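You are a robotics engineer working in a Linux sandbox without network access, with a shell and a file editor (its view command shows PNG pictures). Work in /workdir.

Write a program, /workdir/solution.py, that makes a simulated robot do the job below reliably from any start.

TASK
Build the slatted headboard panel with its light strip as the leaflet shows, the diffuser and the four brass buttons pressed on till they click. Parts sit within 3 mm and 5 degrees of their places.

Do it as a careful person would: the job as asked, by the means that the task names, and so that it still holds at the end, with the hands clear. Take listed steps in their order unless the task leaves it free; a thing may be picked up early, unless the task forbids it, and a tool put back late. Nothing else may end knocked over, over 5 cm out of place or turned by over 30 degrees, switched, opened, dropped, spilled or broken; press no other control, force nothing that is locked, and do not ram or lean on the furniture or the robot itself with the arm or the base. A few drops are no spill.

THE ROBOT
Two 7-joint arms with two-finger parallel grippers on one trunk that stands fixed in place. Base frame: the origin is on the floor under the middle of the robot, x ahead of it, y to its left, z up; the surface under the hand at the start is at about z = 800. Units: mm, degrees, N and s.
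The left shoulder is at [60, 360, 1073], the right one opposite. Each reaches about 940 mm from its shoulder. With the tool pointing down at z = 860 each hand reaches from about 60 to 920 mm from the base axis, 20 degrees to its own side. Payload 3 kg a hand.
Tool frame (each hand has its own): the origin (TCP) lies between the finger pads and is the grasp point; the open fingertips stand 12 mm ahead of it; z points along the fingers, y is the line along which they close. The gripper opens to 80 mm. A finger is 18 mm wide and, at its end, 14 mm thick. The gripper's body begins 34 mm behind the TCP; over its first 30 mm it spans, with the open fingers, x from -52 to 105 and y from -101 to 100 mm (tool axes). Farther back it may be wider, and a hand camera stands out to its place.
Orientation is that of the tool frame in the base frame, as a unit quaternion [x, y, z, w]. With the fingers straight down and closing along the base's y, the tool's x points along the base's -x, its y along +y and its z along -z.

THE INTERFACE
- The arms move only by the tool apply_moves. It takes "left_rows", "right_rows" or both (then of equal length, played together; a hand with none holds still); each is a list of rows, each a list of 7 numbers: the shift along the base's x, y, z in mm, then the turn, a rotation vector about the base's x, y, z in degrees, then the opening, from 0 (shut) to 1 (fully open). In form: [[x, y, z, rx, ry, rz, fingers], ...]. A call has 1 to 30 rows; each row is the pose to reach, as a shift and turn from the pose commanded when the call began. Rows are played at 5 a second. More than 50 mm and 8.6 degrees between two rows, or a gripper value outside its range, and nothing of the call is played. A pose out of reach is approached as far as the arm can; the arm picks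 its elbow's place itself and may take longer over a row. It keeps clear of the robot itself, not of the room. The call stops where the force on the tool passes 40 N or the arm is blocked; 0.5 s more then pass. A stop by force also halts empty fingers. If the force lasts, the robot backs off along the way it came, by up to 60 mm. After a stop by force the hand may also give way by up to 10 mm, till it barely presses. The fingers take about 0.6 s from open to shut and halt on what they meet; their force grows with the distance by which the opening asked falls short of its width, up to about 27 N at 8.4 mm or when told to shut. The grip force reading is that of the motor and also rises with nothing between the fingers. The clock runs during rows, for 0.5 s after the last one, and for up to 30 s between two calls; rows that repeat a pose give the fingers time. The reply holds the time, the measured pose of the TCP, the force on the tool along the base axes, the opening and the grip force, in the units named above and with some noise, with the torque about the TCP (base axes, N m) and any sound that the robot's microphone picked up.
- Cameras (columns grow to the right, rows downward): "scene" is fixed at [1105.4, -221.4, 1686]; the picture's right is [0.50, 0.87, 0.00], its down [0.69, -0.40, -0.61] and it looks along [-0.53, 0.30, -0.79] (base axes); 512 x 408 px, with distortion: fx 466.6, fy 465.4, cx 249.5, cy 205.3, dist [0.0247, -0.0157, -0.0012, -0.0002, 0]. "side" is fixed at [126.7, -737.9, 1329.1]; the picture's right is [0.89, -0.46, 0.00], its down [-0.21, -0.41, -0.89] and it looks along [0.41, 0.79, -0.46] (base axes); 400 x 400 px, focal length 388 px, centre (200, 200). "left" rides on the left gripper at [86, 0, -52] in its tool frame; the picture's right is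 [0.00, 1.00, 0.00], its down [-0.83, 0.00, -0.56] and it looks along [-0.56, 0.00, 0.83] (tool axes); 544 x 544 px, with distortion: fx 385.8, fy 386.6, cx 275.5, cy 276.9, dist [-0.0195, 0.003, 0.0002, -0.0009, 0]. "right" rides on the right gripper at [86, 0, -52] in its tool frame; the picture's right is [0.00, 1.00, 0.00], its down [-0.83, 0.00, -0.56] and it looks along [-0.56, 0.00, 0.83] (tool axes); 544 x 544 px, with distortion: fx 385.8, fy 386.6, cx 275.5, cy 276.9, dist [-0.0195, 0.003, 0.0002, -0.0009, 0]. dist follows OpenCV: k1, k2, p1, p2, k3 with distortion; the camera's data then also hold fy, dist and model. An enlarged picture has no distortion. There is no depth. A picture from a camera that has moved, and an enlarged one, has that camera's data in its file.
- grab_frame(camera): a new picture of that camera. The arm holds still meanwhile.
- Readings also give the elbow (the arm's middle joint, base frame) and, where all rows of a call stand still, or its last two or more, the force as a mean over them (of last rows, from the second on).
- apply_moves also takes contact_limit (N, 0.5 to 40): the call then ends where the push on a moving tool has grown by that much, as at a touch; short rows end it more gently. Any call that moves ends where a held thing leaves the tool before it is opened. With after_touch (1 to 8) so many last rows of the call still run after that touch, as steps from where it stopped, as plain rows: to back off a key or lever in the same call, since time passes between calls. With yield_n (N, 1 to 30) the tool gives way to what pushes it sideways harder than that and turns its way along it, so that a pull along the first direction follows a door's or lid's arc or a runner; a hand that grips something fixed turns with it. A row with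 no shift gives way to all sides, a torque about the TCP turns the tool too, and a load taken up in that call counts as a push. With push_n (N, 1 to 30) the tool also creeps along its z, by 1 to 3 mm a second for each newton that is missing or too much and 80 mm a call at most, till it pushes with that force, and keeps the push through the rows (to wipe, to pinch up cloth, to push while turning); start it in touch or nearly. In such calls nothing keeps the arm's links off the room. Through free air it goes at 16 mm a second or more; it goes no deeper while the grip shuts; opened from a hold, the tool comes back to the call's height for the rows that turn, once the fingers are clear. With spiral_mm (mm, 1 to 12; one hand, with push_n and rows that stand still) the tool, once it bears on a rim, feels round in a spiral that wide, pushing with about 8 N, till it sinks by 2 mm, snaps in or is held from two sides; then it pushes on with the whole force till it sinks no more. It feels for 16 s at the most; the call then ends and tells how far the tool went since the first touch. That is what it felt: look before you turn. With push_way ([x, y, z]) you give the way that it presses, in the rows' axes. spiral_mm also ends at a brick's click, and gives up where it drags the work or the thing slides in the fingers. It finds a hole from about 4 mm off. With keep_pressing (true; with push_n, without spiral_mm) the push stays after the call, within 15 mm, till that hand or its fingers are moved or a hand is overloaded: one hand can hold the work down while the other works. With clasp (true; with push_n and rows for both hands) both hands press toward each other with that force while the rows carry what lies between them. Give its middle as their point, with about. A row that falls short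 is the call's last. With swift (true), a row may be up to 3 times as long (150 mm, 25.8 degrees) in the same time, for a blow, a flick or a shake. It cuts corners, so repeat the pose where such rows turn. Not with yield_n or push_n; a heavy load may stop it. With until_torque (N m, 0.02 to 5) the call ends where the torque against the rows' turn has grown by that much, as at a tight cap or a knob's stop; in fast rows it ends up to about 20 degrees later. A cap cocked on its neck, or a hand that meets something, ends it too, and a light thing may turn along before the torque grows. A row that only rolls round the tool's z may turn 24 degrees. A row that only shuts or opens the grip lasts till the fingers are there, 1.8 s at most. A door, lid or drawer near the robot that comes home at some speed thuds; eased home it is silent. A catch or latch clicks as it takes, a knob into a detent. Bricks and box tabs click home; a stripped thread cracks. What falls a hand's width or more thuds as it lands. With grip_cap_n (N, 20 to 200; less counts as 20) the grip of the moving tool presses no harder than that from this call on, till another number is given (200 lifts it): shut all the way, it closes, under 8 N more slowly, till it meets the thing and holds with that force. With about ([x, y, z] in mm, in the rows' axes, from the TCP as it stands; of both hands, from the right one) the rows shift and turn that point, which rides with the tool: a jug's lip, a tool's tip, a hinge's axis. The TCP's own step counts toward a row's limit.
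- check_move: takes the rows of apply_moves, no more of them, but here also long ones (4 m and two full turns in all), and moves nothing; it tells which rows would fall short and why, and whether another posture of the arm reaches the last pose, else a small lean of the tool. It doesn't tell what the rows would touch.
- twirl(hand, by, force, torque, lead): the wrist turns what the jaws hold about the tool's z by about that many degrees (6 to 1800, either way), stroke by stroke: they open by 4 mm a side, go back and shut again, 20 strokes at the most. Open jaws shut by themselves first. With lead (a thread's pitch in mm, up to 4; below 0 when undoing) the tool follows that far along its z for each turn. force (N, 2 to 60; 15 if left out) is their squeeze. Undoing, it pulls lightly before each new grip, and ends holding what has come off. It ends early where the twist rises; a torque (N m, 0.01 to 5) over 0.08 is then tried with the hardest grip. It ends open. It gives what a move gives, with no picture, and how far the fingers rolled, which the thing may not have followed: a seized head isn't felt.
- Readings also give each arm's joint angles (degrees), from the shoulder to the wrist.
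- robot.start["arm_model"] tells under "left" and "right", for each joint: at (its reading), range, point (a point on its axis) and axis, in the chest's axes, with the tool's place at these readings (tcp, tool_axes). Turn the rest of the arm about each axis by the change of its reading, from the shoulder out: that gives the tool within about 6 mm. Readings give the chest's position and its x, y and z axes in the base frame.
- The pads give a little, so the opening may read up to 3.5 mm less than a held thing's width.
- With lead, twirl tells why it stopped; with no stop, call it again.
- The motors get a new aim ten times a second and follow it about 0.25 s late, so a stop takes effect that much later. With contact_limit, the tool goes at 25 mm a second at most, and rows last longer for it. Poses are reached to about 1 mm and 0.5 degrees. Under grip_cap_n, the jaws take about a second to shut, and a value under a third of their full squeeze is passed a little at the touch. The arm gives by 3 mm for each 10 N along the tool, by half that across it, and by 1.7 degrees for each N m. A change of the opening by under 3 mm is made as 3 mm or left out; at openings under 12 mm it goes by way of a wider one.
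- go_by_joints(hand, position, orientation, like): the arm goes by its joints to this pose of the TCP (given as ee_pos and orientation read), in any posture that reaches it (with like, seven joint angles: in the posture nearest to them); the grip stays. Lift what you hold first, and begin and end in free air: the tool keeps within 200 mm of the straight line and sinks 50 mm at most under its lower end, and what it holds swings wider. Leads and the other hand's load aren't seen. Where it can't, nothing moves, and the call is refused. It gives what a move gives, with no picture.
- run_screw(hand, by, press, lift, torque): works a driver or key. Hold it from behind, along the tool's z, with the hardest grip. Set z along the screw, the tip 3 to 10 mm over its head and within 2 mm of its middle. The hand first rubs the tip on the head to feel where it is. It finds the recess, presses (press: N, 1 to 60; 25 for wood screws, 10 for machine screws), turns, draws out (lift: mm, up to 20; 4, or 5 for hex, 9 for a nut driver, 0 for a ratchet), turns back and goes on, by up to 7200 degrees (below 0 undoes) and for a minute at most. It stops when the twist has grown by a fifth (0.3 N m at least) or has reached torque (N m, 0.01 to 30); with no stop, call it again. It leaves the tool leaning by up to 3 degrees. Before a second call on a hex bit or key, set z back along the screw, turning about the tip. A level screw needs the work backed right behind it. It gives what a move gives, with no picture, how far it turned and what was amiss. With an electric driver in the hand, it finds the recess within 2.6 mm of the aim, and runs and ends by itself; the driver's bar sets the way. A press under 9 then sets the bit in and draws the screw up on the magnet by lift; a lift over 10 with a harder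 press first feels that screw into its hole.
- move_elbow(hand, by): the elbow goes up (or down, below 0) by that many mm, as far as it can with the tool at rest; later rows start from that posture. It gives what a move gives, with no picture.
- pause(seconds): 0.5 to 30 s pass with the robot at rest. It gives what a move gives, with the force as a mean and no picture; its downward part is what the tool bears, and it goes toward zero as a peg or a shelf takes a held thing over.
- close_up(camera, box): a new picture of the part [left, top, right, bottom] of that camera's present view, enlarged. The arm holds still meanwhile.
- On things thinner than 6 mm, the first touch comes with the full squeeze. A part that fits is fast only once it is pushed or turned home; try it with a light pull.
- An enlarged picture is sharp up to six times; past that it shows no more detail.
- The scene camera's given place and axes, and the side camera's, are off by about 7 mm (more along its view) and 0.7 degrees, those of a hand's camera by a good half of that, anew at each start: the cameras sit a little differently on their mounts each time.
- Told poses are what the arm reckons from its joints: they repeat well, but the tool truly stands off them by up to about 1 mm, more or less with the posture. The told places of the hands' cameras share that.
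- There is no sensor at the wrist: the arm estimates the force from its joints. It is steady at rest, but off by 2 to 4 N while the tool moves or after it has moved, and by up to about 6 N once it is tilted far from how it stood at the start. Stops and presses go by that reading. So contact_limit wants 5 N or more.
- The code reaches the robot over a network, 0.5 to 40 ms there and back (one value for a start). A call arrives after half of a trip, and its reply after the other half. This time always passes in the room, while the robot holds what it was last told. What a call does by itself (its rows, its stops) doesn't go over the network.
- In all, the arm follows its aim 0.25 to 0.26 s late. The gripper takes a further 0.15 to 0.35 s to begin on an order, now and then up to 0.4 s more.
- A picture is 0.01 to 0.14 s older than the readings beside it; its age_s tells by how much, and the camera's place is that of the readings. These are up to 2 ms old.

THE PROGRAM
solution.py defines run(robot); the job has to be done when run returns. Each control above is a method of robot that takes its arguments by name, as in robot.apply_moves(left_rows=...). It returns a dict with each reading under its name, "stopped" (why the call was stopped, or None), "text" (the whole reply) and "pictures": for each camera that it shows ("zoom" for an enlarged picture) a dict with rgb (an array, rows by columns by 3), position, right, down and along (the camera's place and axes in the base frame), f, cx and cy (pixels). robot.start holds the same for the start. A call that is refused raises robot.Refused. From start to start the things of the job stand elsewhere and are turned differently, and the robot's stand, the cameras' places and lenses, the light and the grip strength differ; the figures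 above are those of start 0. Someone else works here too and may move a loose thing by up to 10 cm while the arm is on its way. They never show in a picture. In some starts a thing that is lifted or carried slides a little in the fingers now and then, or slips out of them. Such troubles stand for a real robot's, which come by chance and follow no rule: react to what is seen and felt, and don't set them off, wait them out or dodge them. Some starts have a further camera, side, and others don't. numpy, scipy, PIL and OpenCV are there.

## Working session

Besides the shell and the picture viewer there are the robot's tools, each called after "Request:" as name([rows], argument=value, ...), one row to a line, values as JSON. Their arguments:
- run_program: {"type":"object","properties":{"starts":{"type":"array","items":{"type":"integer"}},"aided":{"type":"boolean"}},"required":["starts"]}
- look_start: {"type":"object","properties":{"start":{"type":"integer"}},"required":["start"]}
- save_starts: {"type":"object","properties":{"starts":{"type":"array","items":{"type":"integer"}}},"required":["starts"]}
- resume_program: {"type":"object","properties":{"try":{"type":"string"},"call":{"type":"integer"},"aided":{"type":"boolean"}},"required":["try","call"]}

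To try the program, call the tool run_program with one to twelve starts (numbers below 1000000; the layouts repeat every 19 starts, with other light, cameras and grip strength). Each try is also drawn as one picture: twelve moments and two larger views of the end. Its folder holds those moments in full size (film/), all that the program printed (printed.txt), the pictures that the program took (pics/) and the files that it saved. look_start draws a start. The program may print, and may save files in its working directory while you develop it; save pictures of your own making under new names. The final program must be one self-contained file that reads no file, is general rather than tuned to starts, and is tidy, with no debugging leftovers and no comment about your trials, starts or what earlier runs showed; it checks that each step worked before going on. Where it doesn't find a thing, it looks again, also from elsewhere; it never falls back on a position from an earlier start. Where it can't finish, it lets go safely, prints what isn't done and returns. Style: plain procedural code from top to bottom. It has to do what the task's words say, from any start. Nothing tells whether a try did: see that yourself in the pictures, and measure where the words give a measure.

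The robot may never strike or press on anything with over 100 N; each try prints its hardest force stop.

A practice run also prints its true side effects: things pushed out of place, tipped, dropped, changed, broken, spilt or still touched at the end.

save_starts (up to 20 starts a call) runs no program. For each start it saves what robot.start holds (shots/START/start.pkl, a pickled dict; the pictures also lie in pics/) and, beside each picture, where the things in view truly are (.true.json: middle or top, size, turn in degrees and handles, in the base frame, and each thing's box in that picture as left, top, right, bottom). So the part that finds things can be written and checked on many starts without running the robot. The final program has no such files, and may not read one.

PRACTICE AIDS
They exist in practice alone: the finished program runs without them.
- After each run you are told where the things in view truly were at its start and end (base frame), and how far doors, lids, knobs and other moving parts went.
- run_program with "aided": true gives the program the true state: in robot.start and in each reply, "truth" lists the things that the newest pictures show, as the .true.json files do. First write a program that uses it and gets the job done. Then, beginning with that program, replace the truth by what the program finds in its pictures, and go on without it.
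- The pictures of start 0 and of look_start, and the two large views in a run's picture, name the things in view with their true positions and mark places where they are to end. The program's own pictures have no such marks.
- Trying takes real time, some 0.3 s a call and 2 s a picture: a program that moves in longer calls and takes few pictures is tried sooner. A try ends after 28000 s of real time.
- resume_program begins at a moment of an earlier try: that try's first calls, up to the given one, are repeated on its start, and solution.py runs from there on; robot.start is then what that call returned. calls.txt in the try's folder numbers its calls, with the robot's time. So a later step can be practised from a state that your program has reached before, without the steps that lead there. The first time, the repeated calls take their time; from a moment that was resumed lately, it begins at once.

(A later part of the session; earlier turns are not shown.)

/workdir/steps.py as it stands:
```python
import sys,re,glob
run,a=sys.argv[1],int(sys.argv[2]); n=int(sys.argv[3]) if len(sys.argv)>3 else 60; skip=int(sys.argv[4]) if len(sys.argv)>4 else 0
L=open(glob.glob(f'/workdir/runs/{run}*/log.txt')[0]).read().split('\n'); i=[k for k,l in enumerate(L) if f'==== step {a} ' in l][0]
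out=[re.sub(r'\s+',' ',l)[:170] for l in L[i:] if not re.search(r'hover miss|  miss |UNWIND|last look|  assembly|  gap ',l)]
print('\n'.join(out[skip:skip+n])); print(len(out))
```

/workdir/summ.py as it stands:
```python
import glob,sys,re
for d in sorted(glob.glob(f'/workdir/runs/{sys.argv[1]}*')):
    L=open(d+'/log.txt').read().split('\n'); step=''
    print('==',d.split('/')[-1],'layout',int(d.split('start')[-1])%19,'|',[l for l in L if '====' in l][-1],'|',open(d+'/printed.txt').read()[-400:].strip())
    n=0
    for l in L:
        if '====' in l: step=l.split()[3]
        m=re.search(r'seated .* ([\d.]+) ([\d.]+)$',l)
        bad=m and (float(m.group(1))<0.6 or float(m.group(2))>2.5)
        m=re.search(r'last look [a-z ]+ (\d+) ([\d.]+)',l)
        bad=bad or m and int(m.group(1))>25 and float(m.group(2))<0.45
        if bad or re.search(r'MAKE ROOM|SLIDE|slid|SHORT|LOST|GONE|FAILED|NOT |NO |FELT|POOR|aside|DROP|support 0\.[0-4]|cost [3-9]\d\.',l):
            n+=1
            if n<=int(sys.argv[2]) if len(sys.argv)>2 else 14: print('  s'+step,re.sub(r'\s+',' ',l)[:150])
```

Request:
run_program(starts=[133,134,135,136,137,138,139,140,141,142,143,144])

```text
start 133: the program ran to its end; ended at 911 s after 497 calls; force stops 0; side effects: none; picture: runs/028_start133/film.png
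truly, at the start (base frame, mm): notched batten middle [552.0, -70.0, 822.0], turned 0.0 degrees; oak capping rail middle [552.0, -180.0, 831.0], turned 0.0 degrees; notched batten middle [552.0, -123.0, 822.0], turned 0.0 degrees; oak capping rail middle [552.0, -242.0, 831.0], turned 0.0 degrees; walnut slat middle [422.0, 405.0, 825.0], turned 0.0 degrees; oak slat middle [473.0, 405.0, 825.0], turned 0.0 degrees; oak slat middle [524.0, 405.0, 825.0], turned 0.0 degrees; oak slat middle [575.0, 405.0, 825.0], turned 0.0 degrees; walnut slat middle [626.0, 405.0, 825.0], turned 0.0 degrees; oak slat middle [725.0, 431.0, 823.0], turned -144.0 degrees; aluminium light channel middle [598.0, 589.0, 819.0], turned 57.0 degrees; light strip middle [422.0, 218.0, 817.0], turned 0.0 degrees; opal diffuser middle [422.0, 42.0, 816.0], turned 0.0 degrees; brass cover button middle [533.0, -284.0, 819.0], turned 178.0 degrees; brass cover button middle [477.0, -341.0, 807.0], turned 106.0 degrees; brass cover button middle [746.0, -177.0, 807.0], turned 73.0 degrees
truly, at the end (base frame, mm): notched batten middle [535.0, 129.0, 834.0], turned -90.0 degrees; oak capping rail middle [668.0, 130.0, 843.0], turned 90.0 degrees; notched batten middle [625.0, 129.0, 834.0], turned 90.0 degrees; oak capping rail middle [493.0, 129.0, 843.0], turned -90.0 degrees; walnut slat middle [580.0, 201.0, 842.0], turned 90.0 degrees; oak slat middle [581.0, 165.0, 842.0], turned 90.0 degrees; oak slat middle [580.0, 93.0, 842.0], turned -90.0 degrees; oak slat middle [580.0, 21.0, 842.0], turned 90.0 degrees; walnut slat middle [580.0, 57.0, 842.0], turned -90.0 degrees; oak slat middle [580.0, 238.0, 842.0], turned -90.0 degrees; aluminium light channel middle [581.0, 129.0, 838.0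], turned 90.0 degrees; light strip middle [580.0, 129.0, 847.0], turned 90.0 degrees; opal diffuser middle [581.0, 129.0, 852.0], turned 91.0 degrees; brass cover button middle [487.0, 20.0, 870.0], turned -167.0 degrees; brass cover button middle [673.0, 240.0, 870.0], turned 136.0 degrees; brass cover button middle [487.0, 240.0, 870.0], turned 57.0 degrees

start 134: the program ran to its end; ended at 1008 s after 543 calls; force stops 0; side effects: none; picture: runs/028_start134/film.png
truly, at the start (base frame, mm): notched batten middle [452.0, -220.0, 822.0], turned 0.0 degrees; oak capping rail middle [452.0, -330.0, 831.0], turned 0.0 degrees; notched batten middle [452.0, -273.0, 822.0], turned 0.0 degrees; oak capping rail middle [452.0, -392.0, 831.0], turned 0.0 degrees; walnut slat middle [312.0, 319.0, 825.0], turned -15.0 degrees; oak slat middle [580.0, 376.0, 825.0], turned -167.0 degrees; oak slat middle [424.0, 255.0, 825.0], turned 0.0 degrees; oak slat middle [475.0, 255.0, 825.0], turned 0.0 degrees; walnut slat middle [526.0, 255.0, 825.0], turned 0.0 degrees; oak slat middle [662.0, 228.0, 820.0], turned 79.0 degrees; aluminium light channel middle [457.0, 435.0, 820.0], turned -27.0 degrees; light strip middle [322.0, 68.0, 817.0], turned 0.0 degrees; opal diffuser middle [322.0, -108.0, 816.0], turned 0.0 degrees; brass cover button middle [604.0, -505.0, 809.0], turned -152.0 degrees; brass cover button middle [625.0, -268.0, 807.0], turned -131.0 degrees; brass cover button middle [468.0, -489.0, 809.0], turned -176.0 degrees
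truly, at the end (base frame, mm): notched batten middle [526.0, -19.0, 834.0], turned -90.0 degrees; oak capping rail middle [568.0, -20.0, 843.0], turned 90.0 degrees; notched batten middle [436.0, -20.0, 834.0], turned -90.0 degrees; oak capping rail middle [392.0, -20.0, 843.0], turned -90.0 degrees; walnut slat middle [481.0, 53.0, 842.0], turned -90.0 degrees; oak slat middle [480.0, 89.0, 842.0], turned -90.0 degrees; oak slat middle [480.0, -55.0, 842.0], turned 90.0 degrees; oak slat middle [481.0, -128.0, 842.0], turned -90.0 degrees; walnut slat middle [481.0, -91.0, 842.0], turned -90.0 degrees; oak slat middle [480.0, 16.0, 842.0], turned 90.0 degrees; aluminium light channel middle [481.0, -19.0, 838.0], turned -90.0 degrees; opal diffuser middle [481.0, -19.0, 852.0], turned 90.0 degrees; brass cover button middle [573.0, 90.0, 870.0], turned -149.0 degrees; brass cover button middle [387.0, -130.0, 870.0], turned -13.0 degrees; brass cover button middle [387.0, 90.0, 870.0], turned 21.0 degrees; brass cover button middle [573.0, -130.0, 870.0], turned -62.0 degrees

start 135: the program ran to its end; ended at 865 s after 462 calls; force stops 0; side effects: none; picture: runs/028_start135/film.png
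truly, at the start (base frame, mm): notched batten middle [452.0, -170.0, 822.0], turned 0.0 degrees; oak capping rail middle [452.0, -280.0, 831.0], turned 0.0 degrees; notched batten middle [452.0, -223.0, 822.0], turned 0.0 degrees; oak capping rail middle [452.0, -342.0, 831.0], turned 0.0 degrees; walnut slat middle [322.0, 305.0, 825.0], turned 0.0 degrees; oak slat middle [373.0, 305.0, 825.0], turned 0.0 degrees; oak slat middle [424.0, 305.0, 825.0], turned 0.0 degrees; oak slat middle [475.0, 305.0, 825.0], turned 0.0 degrees; walnut slat middle [526.0, 305.0, 825.0], turned 0.0 degrees; oak slat middle [641.0, 332.0, 820.0], turned -144.0 degrees; aluminium light channel middle [454.0, 479.0, 821.0], turned 91.0 degrees; light strip middle [322.0, 118.0, 817.0], turned 0.0 degrees; opal diffuser middle [322.0, -58.0, 816.0], turned 0.0 degrees; brass cover button middle [643.0, -290.0, 807.0], turned -176.0 degrees; brass cover button middle [375.0, -457.0, 807.0], turned -93.0 degrees; brass cover button middle [493.0, -386.0, 819.0], turned 85.0 degrees
truly, at the end (base frame, mm): notched batten middle [526.0, 30.0, 834.0], turned 90.0 degrees; oak capping rail middle [568.0, 30.0, 843.0], turned 90.0 degrees; notched batten middle [436.0, 30.0, 834.0], turned -90.0 degrees; oak capping rail middle [392.0, 29.0, 843.0], turned -90.0 degrees; walnut slat middle [480.0, 102.0, 842.0], turned 90.0 degrees; oak slat middle [481.0, 66.0, 842.0], turned 90.0 degrees; oak slat middle [481.0, -6.0, 842.0], turned 90.0 degrees; oak slat middle [481.0, -78.0, 842.0], turned -90.0 degrees; walnut slat middle [481.0, -42.0, 842.0], turned 90.0 degrees; oak slat middle [481.0, 138.0, 842.0], turned -90.0 degrees; aluminium light channel middle [481.0, 30.0, 838.0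], turned 90.0 degrees; light strip middle [481.0, 30.0, 847.0], turned 90.0 degrees; opal diffuser middle [481.0, 30.0, 852.0], turned 90.0 degrees; socket tester middle [600.0, -793.0, 940.0], turned 180.0 degrees; glue gun switch middle [650.0, -620.0, 949.0], turned to -8.0 degrees (shut -8.0, open 8.0); glue gun trigger middle [641.0, -605.0, 885.0], slid to -0.0 (shut 0.0, open 12.0)
truly, parts that move: glue gun switch turns from -8 (shut) to 8 (open) degrees: -8 at the start, -8 to -8 on the way, -8 at the end; glue gun trigger slides from 0 (shut) to 12 (open) mm: -0 at the start, -0 to -0 on the way, -0 at the end

start 136: the program ran to its end; ended at 931 s after 495 calls; force stops 0; side effects: none; picture: runs/028_start136/film.png
truly, at the start (base frame, mm): notched batten middle [452.0, -70.0, 822.0], turned 0.0 degrees; oak capping rail middle [452.0, -180.0, 831.0], turned 0.0 degrees; notched batten middle [452.0, -123.0, 822.0], turned 0.0 degrees; oak capping rail middle [452.0, -242.0, 831.0], turned 0.0 degrees; walnut slat middle [322.0, 405.0, 825.0], turned 0.0 degrees; oak slat middle [373.0, 405.0, 825.0], turned 0.0 degrees; oak slat middle [424.0, 405.0, 825.0], turned 0.0 degrees; oak slat middle [475.0, 405.0, 825.0], turned 0.0 degrees; walnut slat middle [526.0, 405.0, 825.0], turned 0.0 degrees; oak slat middle [577.0, 405.0, 825.0], turned 0.0 degrees; aluminium light channel middle [390.0, 579.0, 821.0], turned 68.0 degrees; light strip middle [322.0, 218.0, 817.0], turned 0.0 degrees; opal diffuser middle [322.0, 42.0, 816.0], turned 0.0 degrees; brass cover button middle [519.0, -295.0, 819.0], turned 117.0 degrees; brass cover button middle [393.0, -356.0, 807.0], turned 53.0 degrees; brass cover button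 middle [556.0, -287.0, 819.0], turned 44.0 degrees
truly, at the end (base frame, mm): notched batten middle [526.0, 129.0, 834.0], turned -90.0 degrees; oak capping rail middle [569.0, 129.0, 843.0], turned 90.0 degrees; notched batten middle [436.0, 129.0, 834.0], turned 90.0 degrees; oak capping rail middle [392.0, 128.0, 843.0], turned -90.0 degrees; walnut slat middle [481.0, 200.0, 842.0], turned 90.0 degrees; oak slat middle [481.0, 237.0, 842.0], turned 90.0 degrees; oak slat middle [482.0, 93.0, 842.0], turned 90.0 degrees; oak slat middle [482.0, 20.0, 842.0], turned -90.0 degrees; walnut slat middle [482.0, 56.0, 842.0], turned -90.0 degrees; oak slat middle [481.0, 164.0, 842.0], turned 90.0 degrees; aluminium light channel middle [481.0, 128.0, 838.0], turned 90.0 degrees; light strip middle [481.0, 128.0, 847.0], turned 90.0 degrees; opal diffuser middle [481.0, 128.0, 852.0], turned 90.0 degrees; brass cover button middle [388.0, 19.0, 870.0], turned -108.0 degrees; brass cover button middle [574.0, 239.0, 870.0], turned -23.0 degrees; brass cover button middle [388.0, 239.0, 870.0], turned 28.0 degrees

start 137: the program ran to its end; ended at 951 s after 498 calls; force stops 0; side effects: none; picture: runs/028_start137/film.png
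truly, at the start (base frame, mm): notched batten middle [602.0, -70.0, 822.0], turned 0.0 degrees; oak capping rail middle [602.0, -180.0, 831.0], turned 0.0 degrees; notched batten middle [643.0, -121.0, 822.0], turned -178.0 degrees; oak capping rail middle [602.0, -242.0, 831.0], turned 0.0 degrees; walnut slat middle [472.0, 405.0, 825.0], turned 0.0 degrees; oak slat middle [523.0, 405.0, 825.0], turned 0.0 degrees; oak slat middle [574.0, 405.0, 825.0], turned 0.0 degrees; oak slat middle [625.0, 405.0, 825.0], turned 0.0 degrees; walnut slat middle [676.0, 405.0, 825.0], turned 0.0 degrees; oak slat middle [727.0, 405.0, 825.0], turned 0.0 degrees; aluminium light channel middle [522.0, 530.0, 821.0], turned -102.0 degrees; light strip middle [472.0, 218.0, 817.0], turned 0.0 degrees; opal diffuser middle [472.0, 42.0, 816.0], turned 0.0 degrees; brass cover button middle [780.0, -202.0, 807.0], turned -162.0 degrees; brass cover button middle [694.0, -314.0, 819.0], turned 136.0 degrees; brass cover button middle [622.0, -335.0, 807.0], turned 79.0 degrees
truly, at the end (base frame, mm): notched batten middle [676.0, 130.0, 834.0], turned -90.0 degrees; oak capping rail middle [719.0, 130.0, 843.0], turned 90.0 degrees; notched batten middle [586.0, 130.0, 834.0], turned 90.0 degrees; oak capping rail middle [543.0, 130.0, 843.0], turned -90.0 degrees; walnut slat middle [630.0, 202.0, 842.0], turned -90.0 degrees; oak slat middle [631.0, 238.0, 842.0], turned -90.0 degrees; oak slat middle [631.0, 94.0, 842.0], turned 90.0 degrees; oak slat middle [631.0, 21.0, 842.0], turned -90.0 degrees; walnut slat middle [631.0, 58.0, 842.0], turned -90.0 degrees; oak slat middle [631.0, 166.0, 842.0], turned 90.0 degrees; aluminium light channel middle [631.0, 129.0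, 838.0], turned -90.0 degrees; light strip middle [631.0, 129.0, 847.0], turned 90.0 degrees; opal diffuser middle [631.0, 129.0, 852.0], turned 90.0 degrees; brass cover button middle [537.0, 240.0, 870.0], turned 108.0 degrees; brass cover button middle [723.0, 20.0, 870.0], turned 61.0 degrees; brass cover button middle [723.0, 240.0, 870.0], turned -148.0 degrees

start 138: the program ran to its end; ended at 947 s after 500 calls; force stops 0; side effects: none; picture: runs/028_start138/film.png
truly, at the start (base frame, mm): notched batten middle [502.0, -120.0, 822.0], turned 0.0 degrees; oak capping rail middle [502.0, -230.0, 831.0], turned 0.0 degrees; notched batten middle [502.0, -173.0, 822.0], turned 0.0 degrees; oak capping rail middle [502.0, -292.0, 831.0], turned 0.0 degrees; walnut slat middle [333.0, 449.0, 825.0], turned 170.0 degrees; oak slat middle [423.0, 355.0, 825.0], turned 0.0 degrees; oak slat middle [474.0, 355.0, 825.0], turned 0.0 degrees; oak slat middle [525.0, 355.0, 825.0], turned 0.0 degrees; walnut slat middle [576.0, 355.0, 825.0], turned 0.0 degrees; oak slat middle [627.0, 355.0, 825.0], turned 0.0 degrees; aluminium light channel middle [567.0, 506.0, 821.0], turned 99.0 degrees; light strip middle [372.0, 168.0, 817.0], turned 0.0 degrees; opal diffuser middle [372.0, -8.0, 816.0], turned 0.0 degrees; brass cover button middle [607.0, -391.0, 807.0], turned -104.0 degrees; brass cover button middle [671.0, -364.0, 807.0], turned -97.0 degrees; brass cover button middle [505.0, -394.0, 807.0], turned 127.0 degrees
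truly, at the end (base frame, mm): notched batten middle [576.0, 79.0, 834.0], turned 90.0 degrees; oak capping rail middle [619.0, 78.0, 843.0], turned 90.0 degrees; notched batten middle [486.0, 79.0, 834.0], turned 90.0 degrees; oak capping rail middle [443.0, 79.0, 843.0], turned -90.0 degrees; walnut slat middle [532.0, 151.0, 842.0], turned 90.0 degrees; oak slat middle [532.0, 187.0, 842.0], turned -90.0 degrees; oak slat middle [531.0, 43.0, 842.0], turned 90.0 degrees; oak slat middle [531.0, -30.0, 842.0], turned -90.0 degrees; walnut slat middle [531.0, 7.0, 842.0], turned -90.0 degrees; oak slat middle [531.0, 115.0, 842.0], turned -90.0 degrees; aluminium light channel middle [531.0, 78.0, 838.0], turned 90.0 degrees; light strip middle [531.0, 78.0, 847.0], turned 90.0 degrees; opal diffuser middle [531.0, 78.0, 852.0], turned 90.0 degrees; brass cover button middle [623.0, -31.0, 870.0], turned -119.0 degrees; brass cover button middle [624.0, 189.0, 870.0], turned 9.0 degrees; brass cover button middle [438.0, 189.0, 870.0], turned 127.0 degrees

start 139: the program ran to its end; ended at 986 s after 531 calls; force stops 0; side effects: none; picture: runs/028_start139/film.png
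truly, at the start (base frame, mm): notched batten middle [527.0, -18.0, 822.0], turned 178.0 degrees; oak capping rail middle [552.0, -130.0, 831.0], turned 0.0 degrees; notched batten middle [552.0, -73.0, 822.0], turned 0.0 degrees; oak capping rail middle [552.0, -192.0, 831.0], turned 0.0 degrees; walnut slat middle [422.0, 455.0, 825.0], turned 0.0 degrees; oak slat middle [473.0, 455.0, 825.0], turned 0.0 degrees; oak slat middle [524.0, 455.0, 825.0], turned 0.0 degrees; oak slat middle [575.0, 455.0, 825.0], turned 0.0 degrees; walnut slat middle [765.0, 485.0, 820.0], turned 46.0 degrees; oak slat middle [677.0, 455.0, 825.0], turned 0.0 degrees; aluminium light channel middle [520.0, 639.0, 819.0], turned -68.0 degrees; light strip middle [422.0, 268.0, 817.0], turned 0.0 degrees; opal diffuser middle [422.0, 92.0, 816.0], turned 0.0 degrees; brass cover button middle [502.0, -245.0, 819.0], turned -13.0 degrees; brass cover button middle [602.0, -286.0, 807.0], turned 149.0 degrees; brass cover button middle [616.0, -249.0, 819.0], turned -17.0 degrees
truly, at the end (base frame, mm): notched batten middle [626.0, 179.0, 834.0], turned -90.0 degrees; oak capping rail middle [668.0, 180.0, 843.0], turned 90.0 degrees; notched batten middle [536.0, 179.0, 834.0], turned -90.0 degrees; oak capping rail middle [493.0, 180.0, 843.0], turned -90.0 degrees; walnut slat middle [581.0, 107.0, 842.0], turned 90.0 degrees; oak slat middle [580.0, 287.0, 842.0], turned 90.0 degrees; oak slat middle [581.0, 143.0, 842.0], turned 90.0 degrees; oak slat middle [581.0, 71.0, 842.0], turned 90.0 degrees; walnut slat middle [581.0, 251.0, 842.0], turned 90.0 degrees; oak slat middle [581.0, 215.0, 842.0], turned -90.0 degrees; aluminium light channel middle [581.0, 179.0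, 838.0], turned -90.0 degrees; light strip middle [581.0, 178.0, 847.0], turned 90.0 degrees; opal diffuser middle [581.0, 179.0, 852.0], turned 91.0 degrees; brass cover button middle [487.0, 69.0, 870.0], turned 21.0 degrees; brass cover button middle [673.0, 69.0, 870.0], turned 135.0 degrees; brass cover button middle [487.0, 289.0, 870.0], turned 133.0 degrees

start 140: the program ran to its end; ended at 902 s after 306 calls; force stops 0; side effects: none; picture: runs/028_start140/film.png
truly, at the start (base frame, mm): notched batten middle [552.0, -220.0, 822.0], turned 0.0 degrees; oak capping rail middle [552.0, -330.0, 831.0], turned 0.0 degrees; notched batten middle [513.0, -262.0, 822.0], turned -2.0 degrees; oak capping rail middle [552.0, -392.0, 831.0], turned 0.0 degrees; walnut slat middle [422.0, 255.0, 825.0], turned 0.0 degrees; oak slat middle [473.0, 255.0, 825.0], turned 0.0 degrees; oak slat middle [524.0, 255.0, 825.0], turned 0.0 degrees; oak slat middle [575.0, 255.0, 825.0], turned 0.0 degrees; walnut slat middle [626.0, 255.0, 825.0], turned 0.0 degrees; oak slat middle [737.0, 305.0, 810.0], turned -177.0 degrees; aluminium light channel middle [450.0, 402.0, 821.0], turned -120.0 degrees; light strip middle [422.0, 68.0, 817.0], turned 0.0 degrees; opal diffuser middle [422.0, -108.0, 816.0], turned 0.0 degrees; brass cover button middle [475.0, -465.0, 819.0], turned -71.0 degrees; brass cover button middle [738.0, -302.0, 807.0], turned -126.0 degrees; brass cover button middle [466.0, -505.0, 807.0], turned 135.0 degrees
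truly, at the end (base frame, mm): notched batten middle [626.0, -19.0, 834.0], turned 90.0 degrees; oak capping rail middle [552.0, -330.0, 831.0], turned 0.0 degrees; notched batten middle [536.0, -19.0, 834.0], turned 90.0 degrees; oak capping rail middle [552.0, -392.0, 831.0], turned 0.0 degrees; walnut slat middle [422.0, 255.0, 825.0], turned 0.0 degrees; oak slat middle [473.0, 255.0, 825.0], turned 0.0 degrees; oak slat middle [524.0, 255.0, 825.0], turned 0.0 degrees; oak slat middle [575.0, 255.0, 825.0], turned 0.0 degrees; walnut slat middle [626.0, 255.0, 825.0], turned 0.0 degrees; oak slat middle [737.0, 305.0, 810.0], turned -177.0 degrees; aluminium light channel middle [450.0, 402.0, 821.0], turned -120.0 degrees; light strip middle [422.0, 68.0, 817.0], turned 0.0 degrees; opal diffuser middle [435.0, -86.0, 823.0], turned 36.0 degrees; brass cover button middle [475.0, -465.0, 819.0], turned -71.0 degrees; brass cover button middle [466.0, -505.0, 807.0], turned 135.0 degrees; brass cover button middle [578.0, -463.0, 819.0], turned -161.0 degrees
Not done: channel, strip, diffuser, oak slat, oak slat, oak slat, oak slat, walnut slat, walnut slat, rail, rail, button, button, button, button

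start 141: the program ran to its end; ended at 1317 s after 677 calls; force stops 0; side effects: none; picture: runs/028_start141/film.png
truly, at the start (base frame, mm): notched batten middle [602.0, -170.0, 822.0], turned 0.0 degrees; oak capping rail middle [602.0, -280.0, 831.0], turned 0.0 degrees; notched batten middle [602.0, -223.0, 822.0], turned 0.0 degrees; oak capping rail middle [602.0, -342.0, 831.0], turned 0.0 degrees; walnut slat middle [472.0, 305.0, 825.0], turned 0.0 degrees; oak slat middle [511.0, 511.0, 810.0], turned -83.0 degrees; oak slat middle [574.0, 305.0, 825.0], turned 0.0 degrees; oak slat middle [625.0, 305.0, 825.0], turned 0.0 degrees; walnut slat middle [676.0, 305.0, 825.0], turned 0.0 degrees; oak slat middle [808.0, 336.0, 814.0], turned 14.0 degrees; aluminium light channel middle [658.0, 486.0, 820.0], turned 162.0 degrees; light strip middle [472.0, 118.0, 817.0], turned 0.0 degrees; opal diffuser middle [472.0, -58.0, 816.0], turned 0.0 degrees; brass cover button middle [481.0, -441.0, 807.0], turned -136.0 degrees; brass cover button middle [528.0, -428.0, 809.0], turned -1.0 degrees; brass cover button middle [658.0, -440.0, 807.0], turned 124.0 degrees
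truly, at the end (base frame, mm): notched batten middle [675.0, 30.0, 834.0], turned -90.0 degrees; oak capping rail middle [718.0, 30.0, 843.0], turned 90.0 degrees; notched batten middle [585.0, 30.0, 834.0], turned 90.0 degrees; oak capping rail middle [542.0, 30.0, 843.0], turned -90.0 degrees; walnut slat middle [631.0, 102.0, 842.0], turned 90.0 degrees; oak slat middle [630.0, 138.0, 842.0], turned 90.0 degrees; oak slat middle [631.0, -6.0, 842.0], turned -90.0 degrees; oak slat middle [630.0, -78.0, 842.0], turned -90.0 degrees; walnut slat middle [631.0, -43.0, 842.0], turned 90.0 degrees; oak slat middle [630.0, 66.0, 842.0], turned 90.0 degrees; aluminium light channel middle [631.0, 29.0, 838.0], turned 90.0 degrees; light strip middle [631.0, 29.0, 847.0], turned -90.0 degrees; opal diffuser middle [631.0, 29.0, 852.0], turned 90.0 degrees; brass cover button middle [537.0, 140.0, 870.0], turned -136.0 degrees; brass cover button middle [537.0, -80.0, 870.0], turned -178.0 degrees; brass cover button middle [723.0, -80.0, 870.0], turned 109.0 degrees

start 142: the program ran to its end; ended at 982 s after 513 calls; force stops 0; side effects: none; picture: runs/028_start142/film.png
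truly, at the start (base frame, mm): notched batten middle [602.0, -120.0, 822.0], turned 0.0 degrees; oak capping rail middle [602.0, -230.0, 831.0], turned 0.0 degrees; notched batten middle [602.0, -173.0, 822.0], turned 0.0 degrees; oak capping rail middle [602.0, -292.0, 831.0], turned 0.0 degrees; walnut slat middle [513.0, 541.0, 824.0], turned 170.0 degrees; oak slat middle [523.0, 355.0, 825.0], turned 0.0 degrees; oak slat middle [574.0, 355.0, 825.0], turned 0.0 degrees; oak slat middle [625.0, 355.0, 825.0], turned 0.0 degrees; walnut slat middle [676.0, 355.0, 825.0], turned 0.0 degrees; oak slat middle [727.0, 355.0, 825.0], turned 0.0 degrees; aluminium light channel middle [715.0, 500.0, 821.0], turned 79.0 degrees; light strip middle [472.0, 168.0, 817.0], turned 0.0 degrees; opal diffuser middle [472.0, -8.0, 816.0], turned 0.0 degrees; brass cover button middle [765.0, -382.0, 807.0], turned 19.0 degrees; brass cover button middle [598.0, -367.0, 819.0], turned -4.0 degrees; brass cover button middle [536.0, -397.0, 807.0], turned 156.0 degrees
truly, at the end (base frame, mm): notched batten middle [676.0, 80.0, 834.0], turned 90.0 degrees; oak capping rail middle [718.0, 81.0, 843.0], turned 90.0 degrees; notched batten middle [586.0, 79.0, 834.0], turned 90.0 degrees; oak capping rail middle [543.0, 80.0, 843.0], turned -90.0 degrees; walnut slat middle [630.0, 152.0, 842.0], turned 90.0 degrees; oak slat middle [630.0, 188.0, 842.0], turned -90.0 degrees; oak slat middle [631.0, 44.0, 842.0], turned -90.0 degrees; oak slat middle [631.0, -28.0, 842.0], turned -90.0 degrees; walnut slat middle [631.0, 8.0, 842.0], turned -90.0 degrees; oak slat middle [631.0, 115.0, 842.0], turned 90.0 degrees; aluminium light channel middle [631.0, 79.0, 838.0],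 turned 90.0 degrees; light strip middle [631.0, 79.0, 847.0], turned 90.0 degrees; opal diffuser middle [631.0, 79.0, 852.0], turned 91.0 degrees; brass cover button middle [724.0, -30.0, 870.0], turned 169.0 degrees; brass cover button middle [538.0, -30.0, 870.0], turned 87.0 degrees; brass cover button middle [537.0, 190.0, 870.0], turned -39.0 degrees

start 143: the program ran to its end; ended at 894 s after 483 calls; force stops 0; side effects: none; picture: runs/028_start143/film.png
truly, at the start (base frame, mm): notched batten middle [552.0, -170.0, 822.0], turned 0.0 degrees; oak capping rail middle [552.0, -280.0, 831.0], turned 0.0 degrees; notched batten middle [552.0, -223.0, 822.0], turned 0.0 degrees; oak capping rail middle [552.0, -342.0, 831.0], turned 0.0 degrees; walnut slat middle [422.0, 305.0, 825.0], turned 0.0 degrees; oak slat middle [611.0, 470.0, 825.0], turned 89.0 degrees; oak slat middle [524.0, 305.0, 825.0], turned 0.0 degrees; oak slat middle [575.0, 305.0, 825.0], turned 0.0 degrees; walnut slat middle [626.0, 305.0, 825.0], turned 0.0 degrees; oak slat middle [677.0, 305.0, 825.0], turned 0.0 degrees; aluminium light channel middle [590.0, 421.0, 821.0], turned -87.0 degrees; light strip middle [422.0, 118.0, 817.0], turned 0.0 degrees; opal diffuser middle [422.0, -58.0, 816.0], turned 0.0 degrees; brass cover button middle [688.0, -397.0, 819.0], turned -17.0 degrees; brass cover button middle [710.0, -439.0, 807.0], turned -88.0 degrees; brass cover button middle [475.0, -452.0, 807.0], turned -100.0 degrees
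truly, at the end (base frame, mm): notched batten middle [625.0, 30.0, 834.0], turned 90.0 degrees; oak capping rail middle [668.0, 29.0, 843.0], turned 90.0 degrees; notched batten middle [535.0, 30.0, 834.0], turned -90.0 degrees; oak capping rail middle [492.0, 29.0, 843.0], turned -90.0 degrees; walnut slat middle [580.0, 102.0, 842.0], turned 90.0 degrees; oak slat middle [580.0, 138.0, 842.0], turned 90.0 degrees; oak slat middle [580.0, -6.0, 842.0], turned 90.0 degrees; oak slat middle [579.0, -79.0, 842.0], turned 90.0 degrees; walnut slat middle [580.0, -42.0, 842.0], turned 90.0 degrees; oak slat middle [580.0, 66.0, 842.0], turned 90.0 degrees; aluminium light channel middle [580.0, 29.0, 838.0], turned -90.0 degrees; light strip middle [580.0, 29.0, 847.0], turned 90.0 degrees; opal diffuser middle [580.0, 29.0, 852.0], turned 90.0 degrees; brass cover button middle [487.0, 140.0, 870.0], turned 165.0 degrees; brass cover button middle [673.0, -80.0, 870.0], turned 22.0 degrees; brass cover button middle [673.0, 140.0, 870.0], turned 47.0 degrees

start 144: the program ran to its end; ended at 948 s after 509 calls; force stops 0; side effects: none; picture: runs/028_start144/film.png
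truly, at the start (base frame, mm): notched batten middle [502.0, -70.0, 822.0], turned 0.0 degrees; oak capping rail middle [502.0, -180.0, 831.0], turned 0.0 degrees; notched batten middle [502.0, -123.0, 822.0], turned 0.0 degrees; oak capping rail middle [502.0, -242.0, 831.0], turned 0.0 degrees; walnut slat middle [372.0, 405.0, 825.0], turned 0.0 degrees; oak slat middle [423.0, 405.0, 825.0], turned 0.0 degrees; oak slat middle [474.0, 405.0, 825.0], turned 0.0 degrees; oak slat middle [525.0, 405.0, 825.0], turned 0.0 degrees; walnut slat middle [708.0, 452.0, 810.0], turned 23.0 degrees; oak slat middle [627.0, 405.0, 825.0], turned 0.0 degrees; aluminium light channel middle [502.0, 600.0, 809.0], turned -90.0 degrees; light strip middle [372.0, 218.0, 817.0], turned 0.0 degrees; opal diffuser middle [372.0, 42.0, 816.0], turned 0.0 degrees; brass cover button middle [474.0, -335.0, 807.0], turned 170.0 degrees; brass cover button middle [648.0, -297.0, 819.0], turned -53.0 degrees; brass cover button middle [688.0, -201.0, 807.0], turned 100.0 degrees
truly, at the end (base frame, mm): notched batten middle [575.0, 129.0, 834.0], turned -90.0 degrees; oak capping rail middle [618.0, 128.0, 843.0], turned 90.0 degrees; notched batten middle [485.0, 129.0, 834.0], turned -90.0 degrees; oak capping rail middle [442.0, 128.0, 843.0], turned -90.0 degrees; walnut slat middle [530.0, 57.0, 842.0], turned 90.0 degrees; oak slat middle [530.0, 237.0, 842.0], turned 90.0 degrees; oak slat middle [530.0, 93.0, 842.0], turned -90.0 degrees; oak slat middle [530.0, 20.0, 842.0], turned 90.0 degrees; walnut slat middle [530.0, 201.0, 842.0], turned -90.0 degrees; oak slat middle [530.0, 164.0, 842.0], turned -90.0 degrees; aluminium light channel middle [530.0, 128.0,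 838.0], turned -90.0 degrees; light strip middle [531.0, 128.0, 847.0], turned 90.0 degrees; opal diffuser middle [530.0, 128.0, 852.0], turned 90.0 degrees; brass cover button middle [624.0, 19.0, 870.0], turned -26.0 degrees; brass cover button middle [438.0, 239.0, 870.0], turned -83.0 degrees; brass cover button middle [438.0, 19.0, 870.0], turned 41.0 degrees
```

```bash
cd /workdir && python summ.py 028 12; python steps.py 028_start140 2 60
```

```text
== 028_start133 layout 0 | [497] ==== step 17 end cpu 213 | 
  s0 [52] pick batten right cost 0.21 leeway 16 hold [-18. -0. 5.] pitch 0.0 fix [-2.31 -1.22 0.2 ] 0.35 support 0.18 433
== 028_start134 layout 1 | [543] ==== step 17 end cpu 227 | 
  s13 [386] SHORT right [ -93. -109. 87.] 101.51 33.13 ['stopped in row 9 (right hand): the held thing left the tool; the commanded pose is now the measured
  s13 [386] LOST button [ -6.31 -159.97 59.93] 0.0
  s14 [425] aside button [-165. 120. 0.] 14.32
  s16 [493] aside button [ 40. -230. 0.] 112.26
  s16 [509] aside button [ 40. -230. 0.] 35.94
== 028_start135 layout 2 | [462] ==== step 17 end cpu 212 | 
== 028_start136 layout 3 | [495] ==== step 17 end cpu 225 | 
  s11 [346] FELT [-3.89 1.2 -4.3 ] [1.9, -0.9, 2.0] ['irst touch: [-3.8, 1.4, -40.9]']
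== 028_start137 layout 4 | [498] ==== step 17 end cpu 234 | 
  s1 [82] SHORT right [ 31. -251. 49.] 0.5 0.26 ['stopped in row 4 (right hand): the held thing left the tool; the commanded pose is now the measured one']
  s1 [82] LOST batten [ 13.16 -251.69 44.14] 0.0
  s15 [457] SHORT right [ 93. -110. 52.] 4.38 0.41 [] [36.6, 52.7, -10.7, 66.6, 10.1, 61.5, -49.9] 40.04
  s16 [471] pick button right cost 30.83 leeway 16 hold [-4.34 0. 11.08] pitch 36.22 fix [ 0.12 0.4 -0.14] 0.0 support 0.81 40
  s16 [483] SHORT right [ 90. 108. 55.] 5.04 0.24 [] [32.8, 68.8, 16.8, 51.6, -22.6, 25.6, -173.9] 13.75
== 028_start138 layout 5 | [500] ==== step 17 end cpu 245 | 
  s8 [269] FELT [-0.55 -0.42 -0.31] [-0.7, 2.5, 1.7] ['irst touch: [-0.8, -0.2, -9.5]']
  s10 [323] FELT [-1.68 0.66 -2.64] [-0.9, 3.1, 2.2] ['first touch: [-1.9, 0.9, -5.0]']
  s15 [436] MAKE ROOM button None [ 6.47 -24.15 0. ] False
  s15 [440] SLIDE [ 6.47 -24.15 0. ] True touch -0.26 [1.6, -1.2, -0.1]
  s15 [441] slid [ 7.98 -27.34 0.34] [0.7, 1.9, 4.9]
== 028_start139 layout 6 | [531] ==== step 17 end cpu 219 | 
  s2 [99] GONE channel [-61.79 459.52 -2.95]
  s2 [107] GONE channel [-61.97 459.76 -5.21]
  s2 [119] GONE channel [-62.07 459.67 -4.6 ]
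  s6 [243] FELT [-0.3 -0.68 -0.41] [-2.1, 0.7, 7.0] ['irst touch: [-0.1, -0.2, -5.0]']
  s10 [339] aside walnut slat [ 40. 230. 1.5] 0.0
== 028_start140 layout 7 | [306] ==== step 2 channel cpu 508 | Not done: channel, strip, diffuser, oak slat, oak slat, oak slat, oak slat, walnut slat, walnut slat, rail, rail, button, button, button, button
  s2 [107] GONE channel [47.34 53.29 29.35]
  s2 [123] GONE channel [-42.28 55.23 28.62]
  s2 [144] GONE channel [-225.45 42.01 -15.27]
  s2 [173] SHORT left [-206. 30. 151.] 67.71 55.94 ['stopped in row 8 (left hand): the held thing left the tool; the commanded pose is now the measured one
  s2 [173] LOST channel [-137.41 -51.44 100. ] 0.0
  s2 [192] GONE channel [ 155.88 -183.99 -1.43]
  s2 [211] GONE channel [147.96 -83.22 -2.64]
  s2 [258] GONE channel [-39.7 56.35 29.17]
  s2 [270] GONE channel [ 157.35 -183.64 -4.35]
  s2 [285] GONE channel [ 150.76 -182.9 -3.52]
== 028_start141 layout 8 | [677] ==== step 17 end cpu 307 | 
  s0 [53] GONE strip [124.68 104.34 4.53]
  s3 [132] GONE strip [ 152.62 -408.34 14.53]
  s3 [153] SHORT right [-15. 0. 64.] 67.02 31.11 ['stopped in row 10 (right hand): the held thing left the tool; the commanded pose is now the measured one
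  s3 [153] LOST strip [-52.38 33.43 87.45] 0.0
  s5 [222] LOST oak slat [ -6.21 275.18 15.97] 0.0
  s8 [324] HOLD NOT SEEN 0.42
  s8 [324] aside oak slat [-165. -0. -2.] 90.0
  s8 [359] SHORT right [-42. 108. 71.] 90.27 93.58 [] [163.6, -79.3, -90.5, 89.6, -79.5, 89.6, -20.8] 76.23
  s8 [364] SHORT right [-42. 108. 71.] 88.07 89.85 [] [163.7, -79.9, -90.2, 89.7, -80.0, 89.8, -16.8] 76.23
  s8 [365] aside oak slat [-165. 0. 1.5] 0.0
  s13 [508] pick button right cost 31.0 leeway 16 hold [ 4.28 0. 12.42] pitch 56.12 fix [0.18 0.05 1.23] 0.0 support 0.75 49
  s13 [514] aside button [-100. -230. 0.] 8.28
== 028_start142 layout 9 | [513] ==== step 17 end cpu 281 | 
  s8 [256] SHORT left [-108. 268. 60.] 0.32 0.29 ['stopped in row 4 (left hand): the held thing left the tool; the commanded pose is now the measured one']
  s8 [256] LOST oak slat [-108.31 275.57 46.98] 0.0
  s9 [301] SHORT left [ -8. -72. 70.] 271.37 70.22 ['stopped in row 4 (left hand): the held thing left the tool; the commanded pose is now the measured one
  s9 [301] LOST walnut slat [ 35.74 201.96 86.77] 0.0
  s13 [427] SHORT right [ -93. -110. 52.] 4.16 0.21 ['heard: snap'] [23.1, 22.1, 12.0, 119.7, -9.9, 40.2, -38.1] 119.08
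  s15 [468] SHORT right [ 93. -110. 52.] 4.02 0.15 [] [17.4, 49.8, 14.1, 72.3, -15.8, 62.2, -35.1] 52.38
  s16 [495] SHORT right [ 91. 107. 56.] 4.25 0.45 [] [15.9, 65.3, 34.1, 67.0, -50.9, 21.0, -160.4] 41.46
== 028_start143 layout 10 | [483] ==== step 17 end cpu 221 | 
  s0 [65] FELT [-0.57 -0.44 1.8 ] [-0.2, 0.6, 0.8] ['rst touch: [-0.8, -0.2, -11.2]']
  s1 [88] LOST batten [-44.25 1.32 27.42] 0.0
  s16 [468] SHORT right [ 92. 109. 55.] 4.15 0.17 [] [16.6, 56.1, 32.7, 71.2, -29.7, 49.3, -8.3] 51.79
== 028_start144 layout 11 | [509] ==== step 17 end cpu 218 | 
  s1 [95] FELT [1.51 2.85 0.55] [-0.5, -0.1, -1.9] [' first touch: [0.8, 2.9, -0.2]']
  s2 [106] MAKE ROOM channel None [48.3 12.94 0. ] False
  s2 [110] SLIDE [48.3 12.94 0. ] True touch -0.0 [-2.4, -0.2, 0.8]
  s2 [111] slid [56.03 15.24 -0.41] [-1.8, 0.4, 10.9]
  s10 [317] POOR ROUTE left 17.85 [139. 286. 147.] [195. 271. 41.]
  s10 [326] POOR ROUTE left 9.03 [194. 270. 40.] [-143. -123. 147.]
[99] ==== step 2 channel cpu 146
[103] inspect channel [47.3 53.3 29.3] yaw 89.9 tilt 0.1 clarity 0.48
[107] GONE channel [47.34 53.29 29.35]
[111] scan 15 cha(48,92,29|0.48)
[115] scan 15 cha(48,92,29|0.35)
[119] scan 15 cha(-42,55,28|0.50)
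[123] GONE channel [-42.28 55.23 28.62]
[127] scan 15 cha(-225,42,-15|0.51)
[131] scan 15 
[135] scan 15 cha(-225,42,-15|0.27)
[140] scan 15 
[144] GONE channel [-225.45 42.01 -15.27]
[148] scan 15 cha(-218,-156,-9|0.55)
[152] scan 15 
[156] scan 15 
[160] inspect channel [-159.4 -85.8 -2.9] yaw 90.3 tilt 92.1 clarity 0.49
[164] inspect channel [-157.3 -88.4 -10.7] yaw 90.0 tilt 175.7 clarity 0.59
[166] pick channel left cost 11.5 leeway 9 hold [-66. -0. 14.7] pitch 180.0 fix [ 0.75 -0.29 -0.28] 0.17 support 0.7 170
[173] SHORT left [-206. 30. 151.] 67.71 55.94 ['stopped in row 8 (left hand): the held thing left the tool; the commanded pose is now the measured one'] [9.1, 4.8, 39.4, 
[173] LOST channel [-137.41 -51.44 100. ] 0.0
[179] scan 14 
[183] scan 15 cha(155,-183,-1|0.51)
[187] scan 15 
[192] GONE channel [ 155.88 -183.99 -1.43]
[192] scan 14 
[196] scan 14 
[196] scan 14 
[202] scan 14 
[207] scan 15 cha(147,-83,-2|0.46)
[211] GONE channel [147.96 -83.22 -2.64]
[215] scan 14 
[219] scan 14 
[223] scan 14 
[227] scan 14 
[232] scan 14 
[236] scan 14 
[241] scan 14 
[246] scan 14 
[250] scan 14 
[254] scan 15 cha(-39,56,29|0.46)
[258] GONE channel [-39.7 56.35 29.17]
[262] scan 14 
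[266] scan 15 cha(157,-183,-4|0.45)
[270] scan 15 
[270] GONE channel [ 157.35 -183.64 -4.35]
[270] scan 14 
[274] scan 15 cha(150,-182,-3|0.46)
[274] scan 15 
[279] scan 15 
[285] GONE channel [ 150.76 -182.9 -3.52]
[289] scan 14 
[293] scan 14 
[297] scan 14 
[301] scan 14 
[306] ==== step 2 channel cpu 508

56
```

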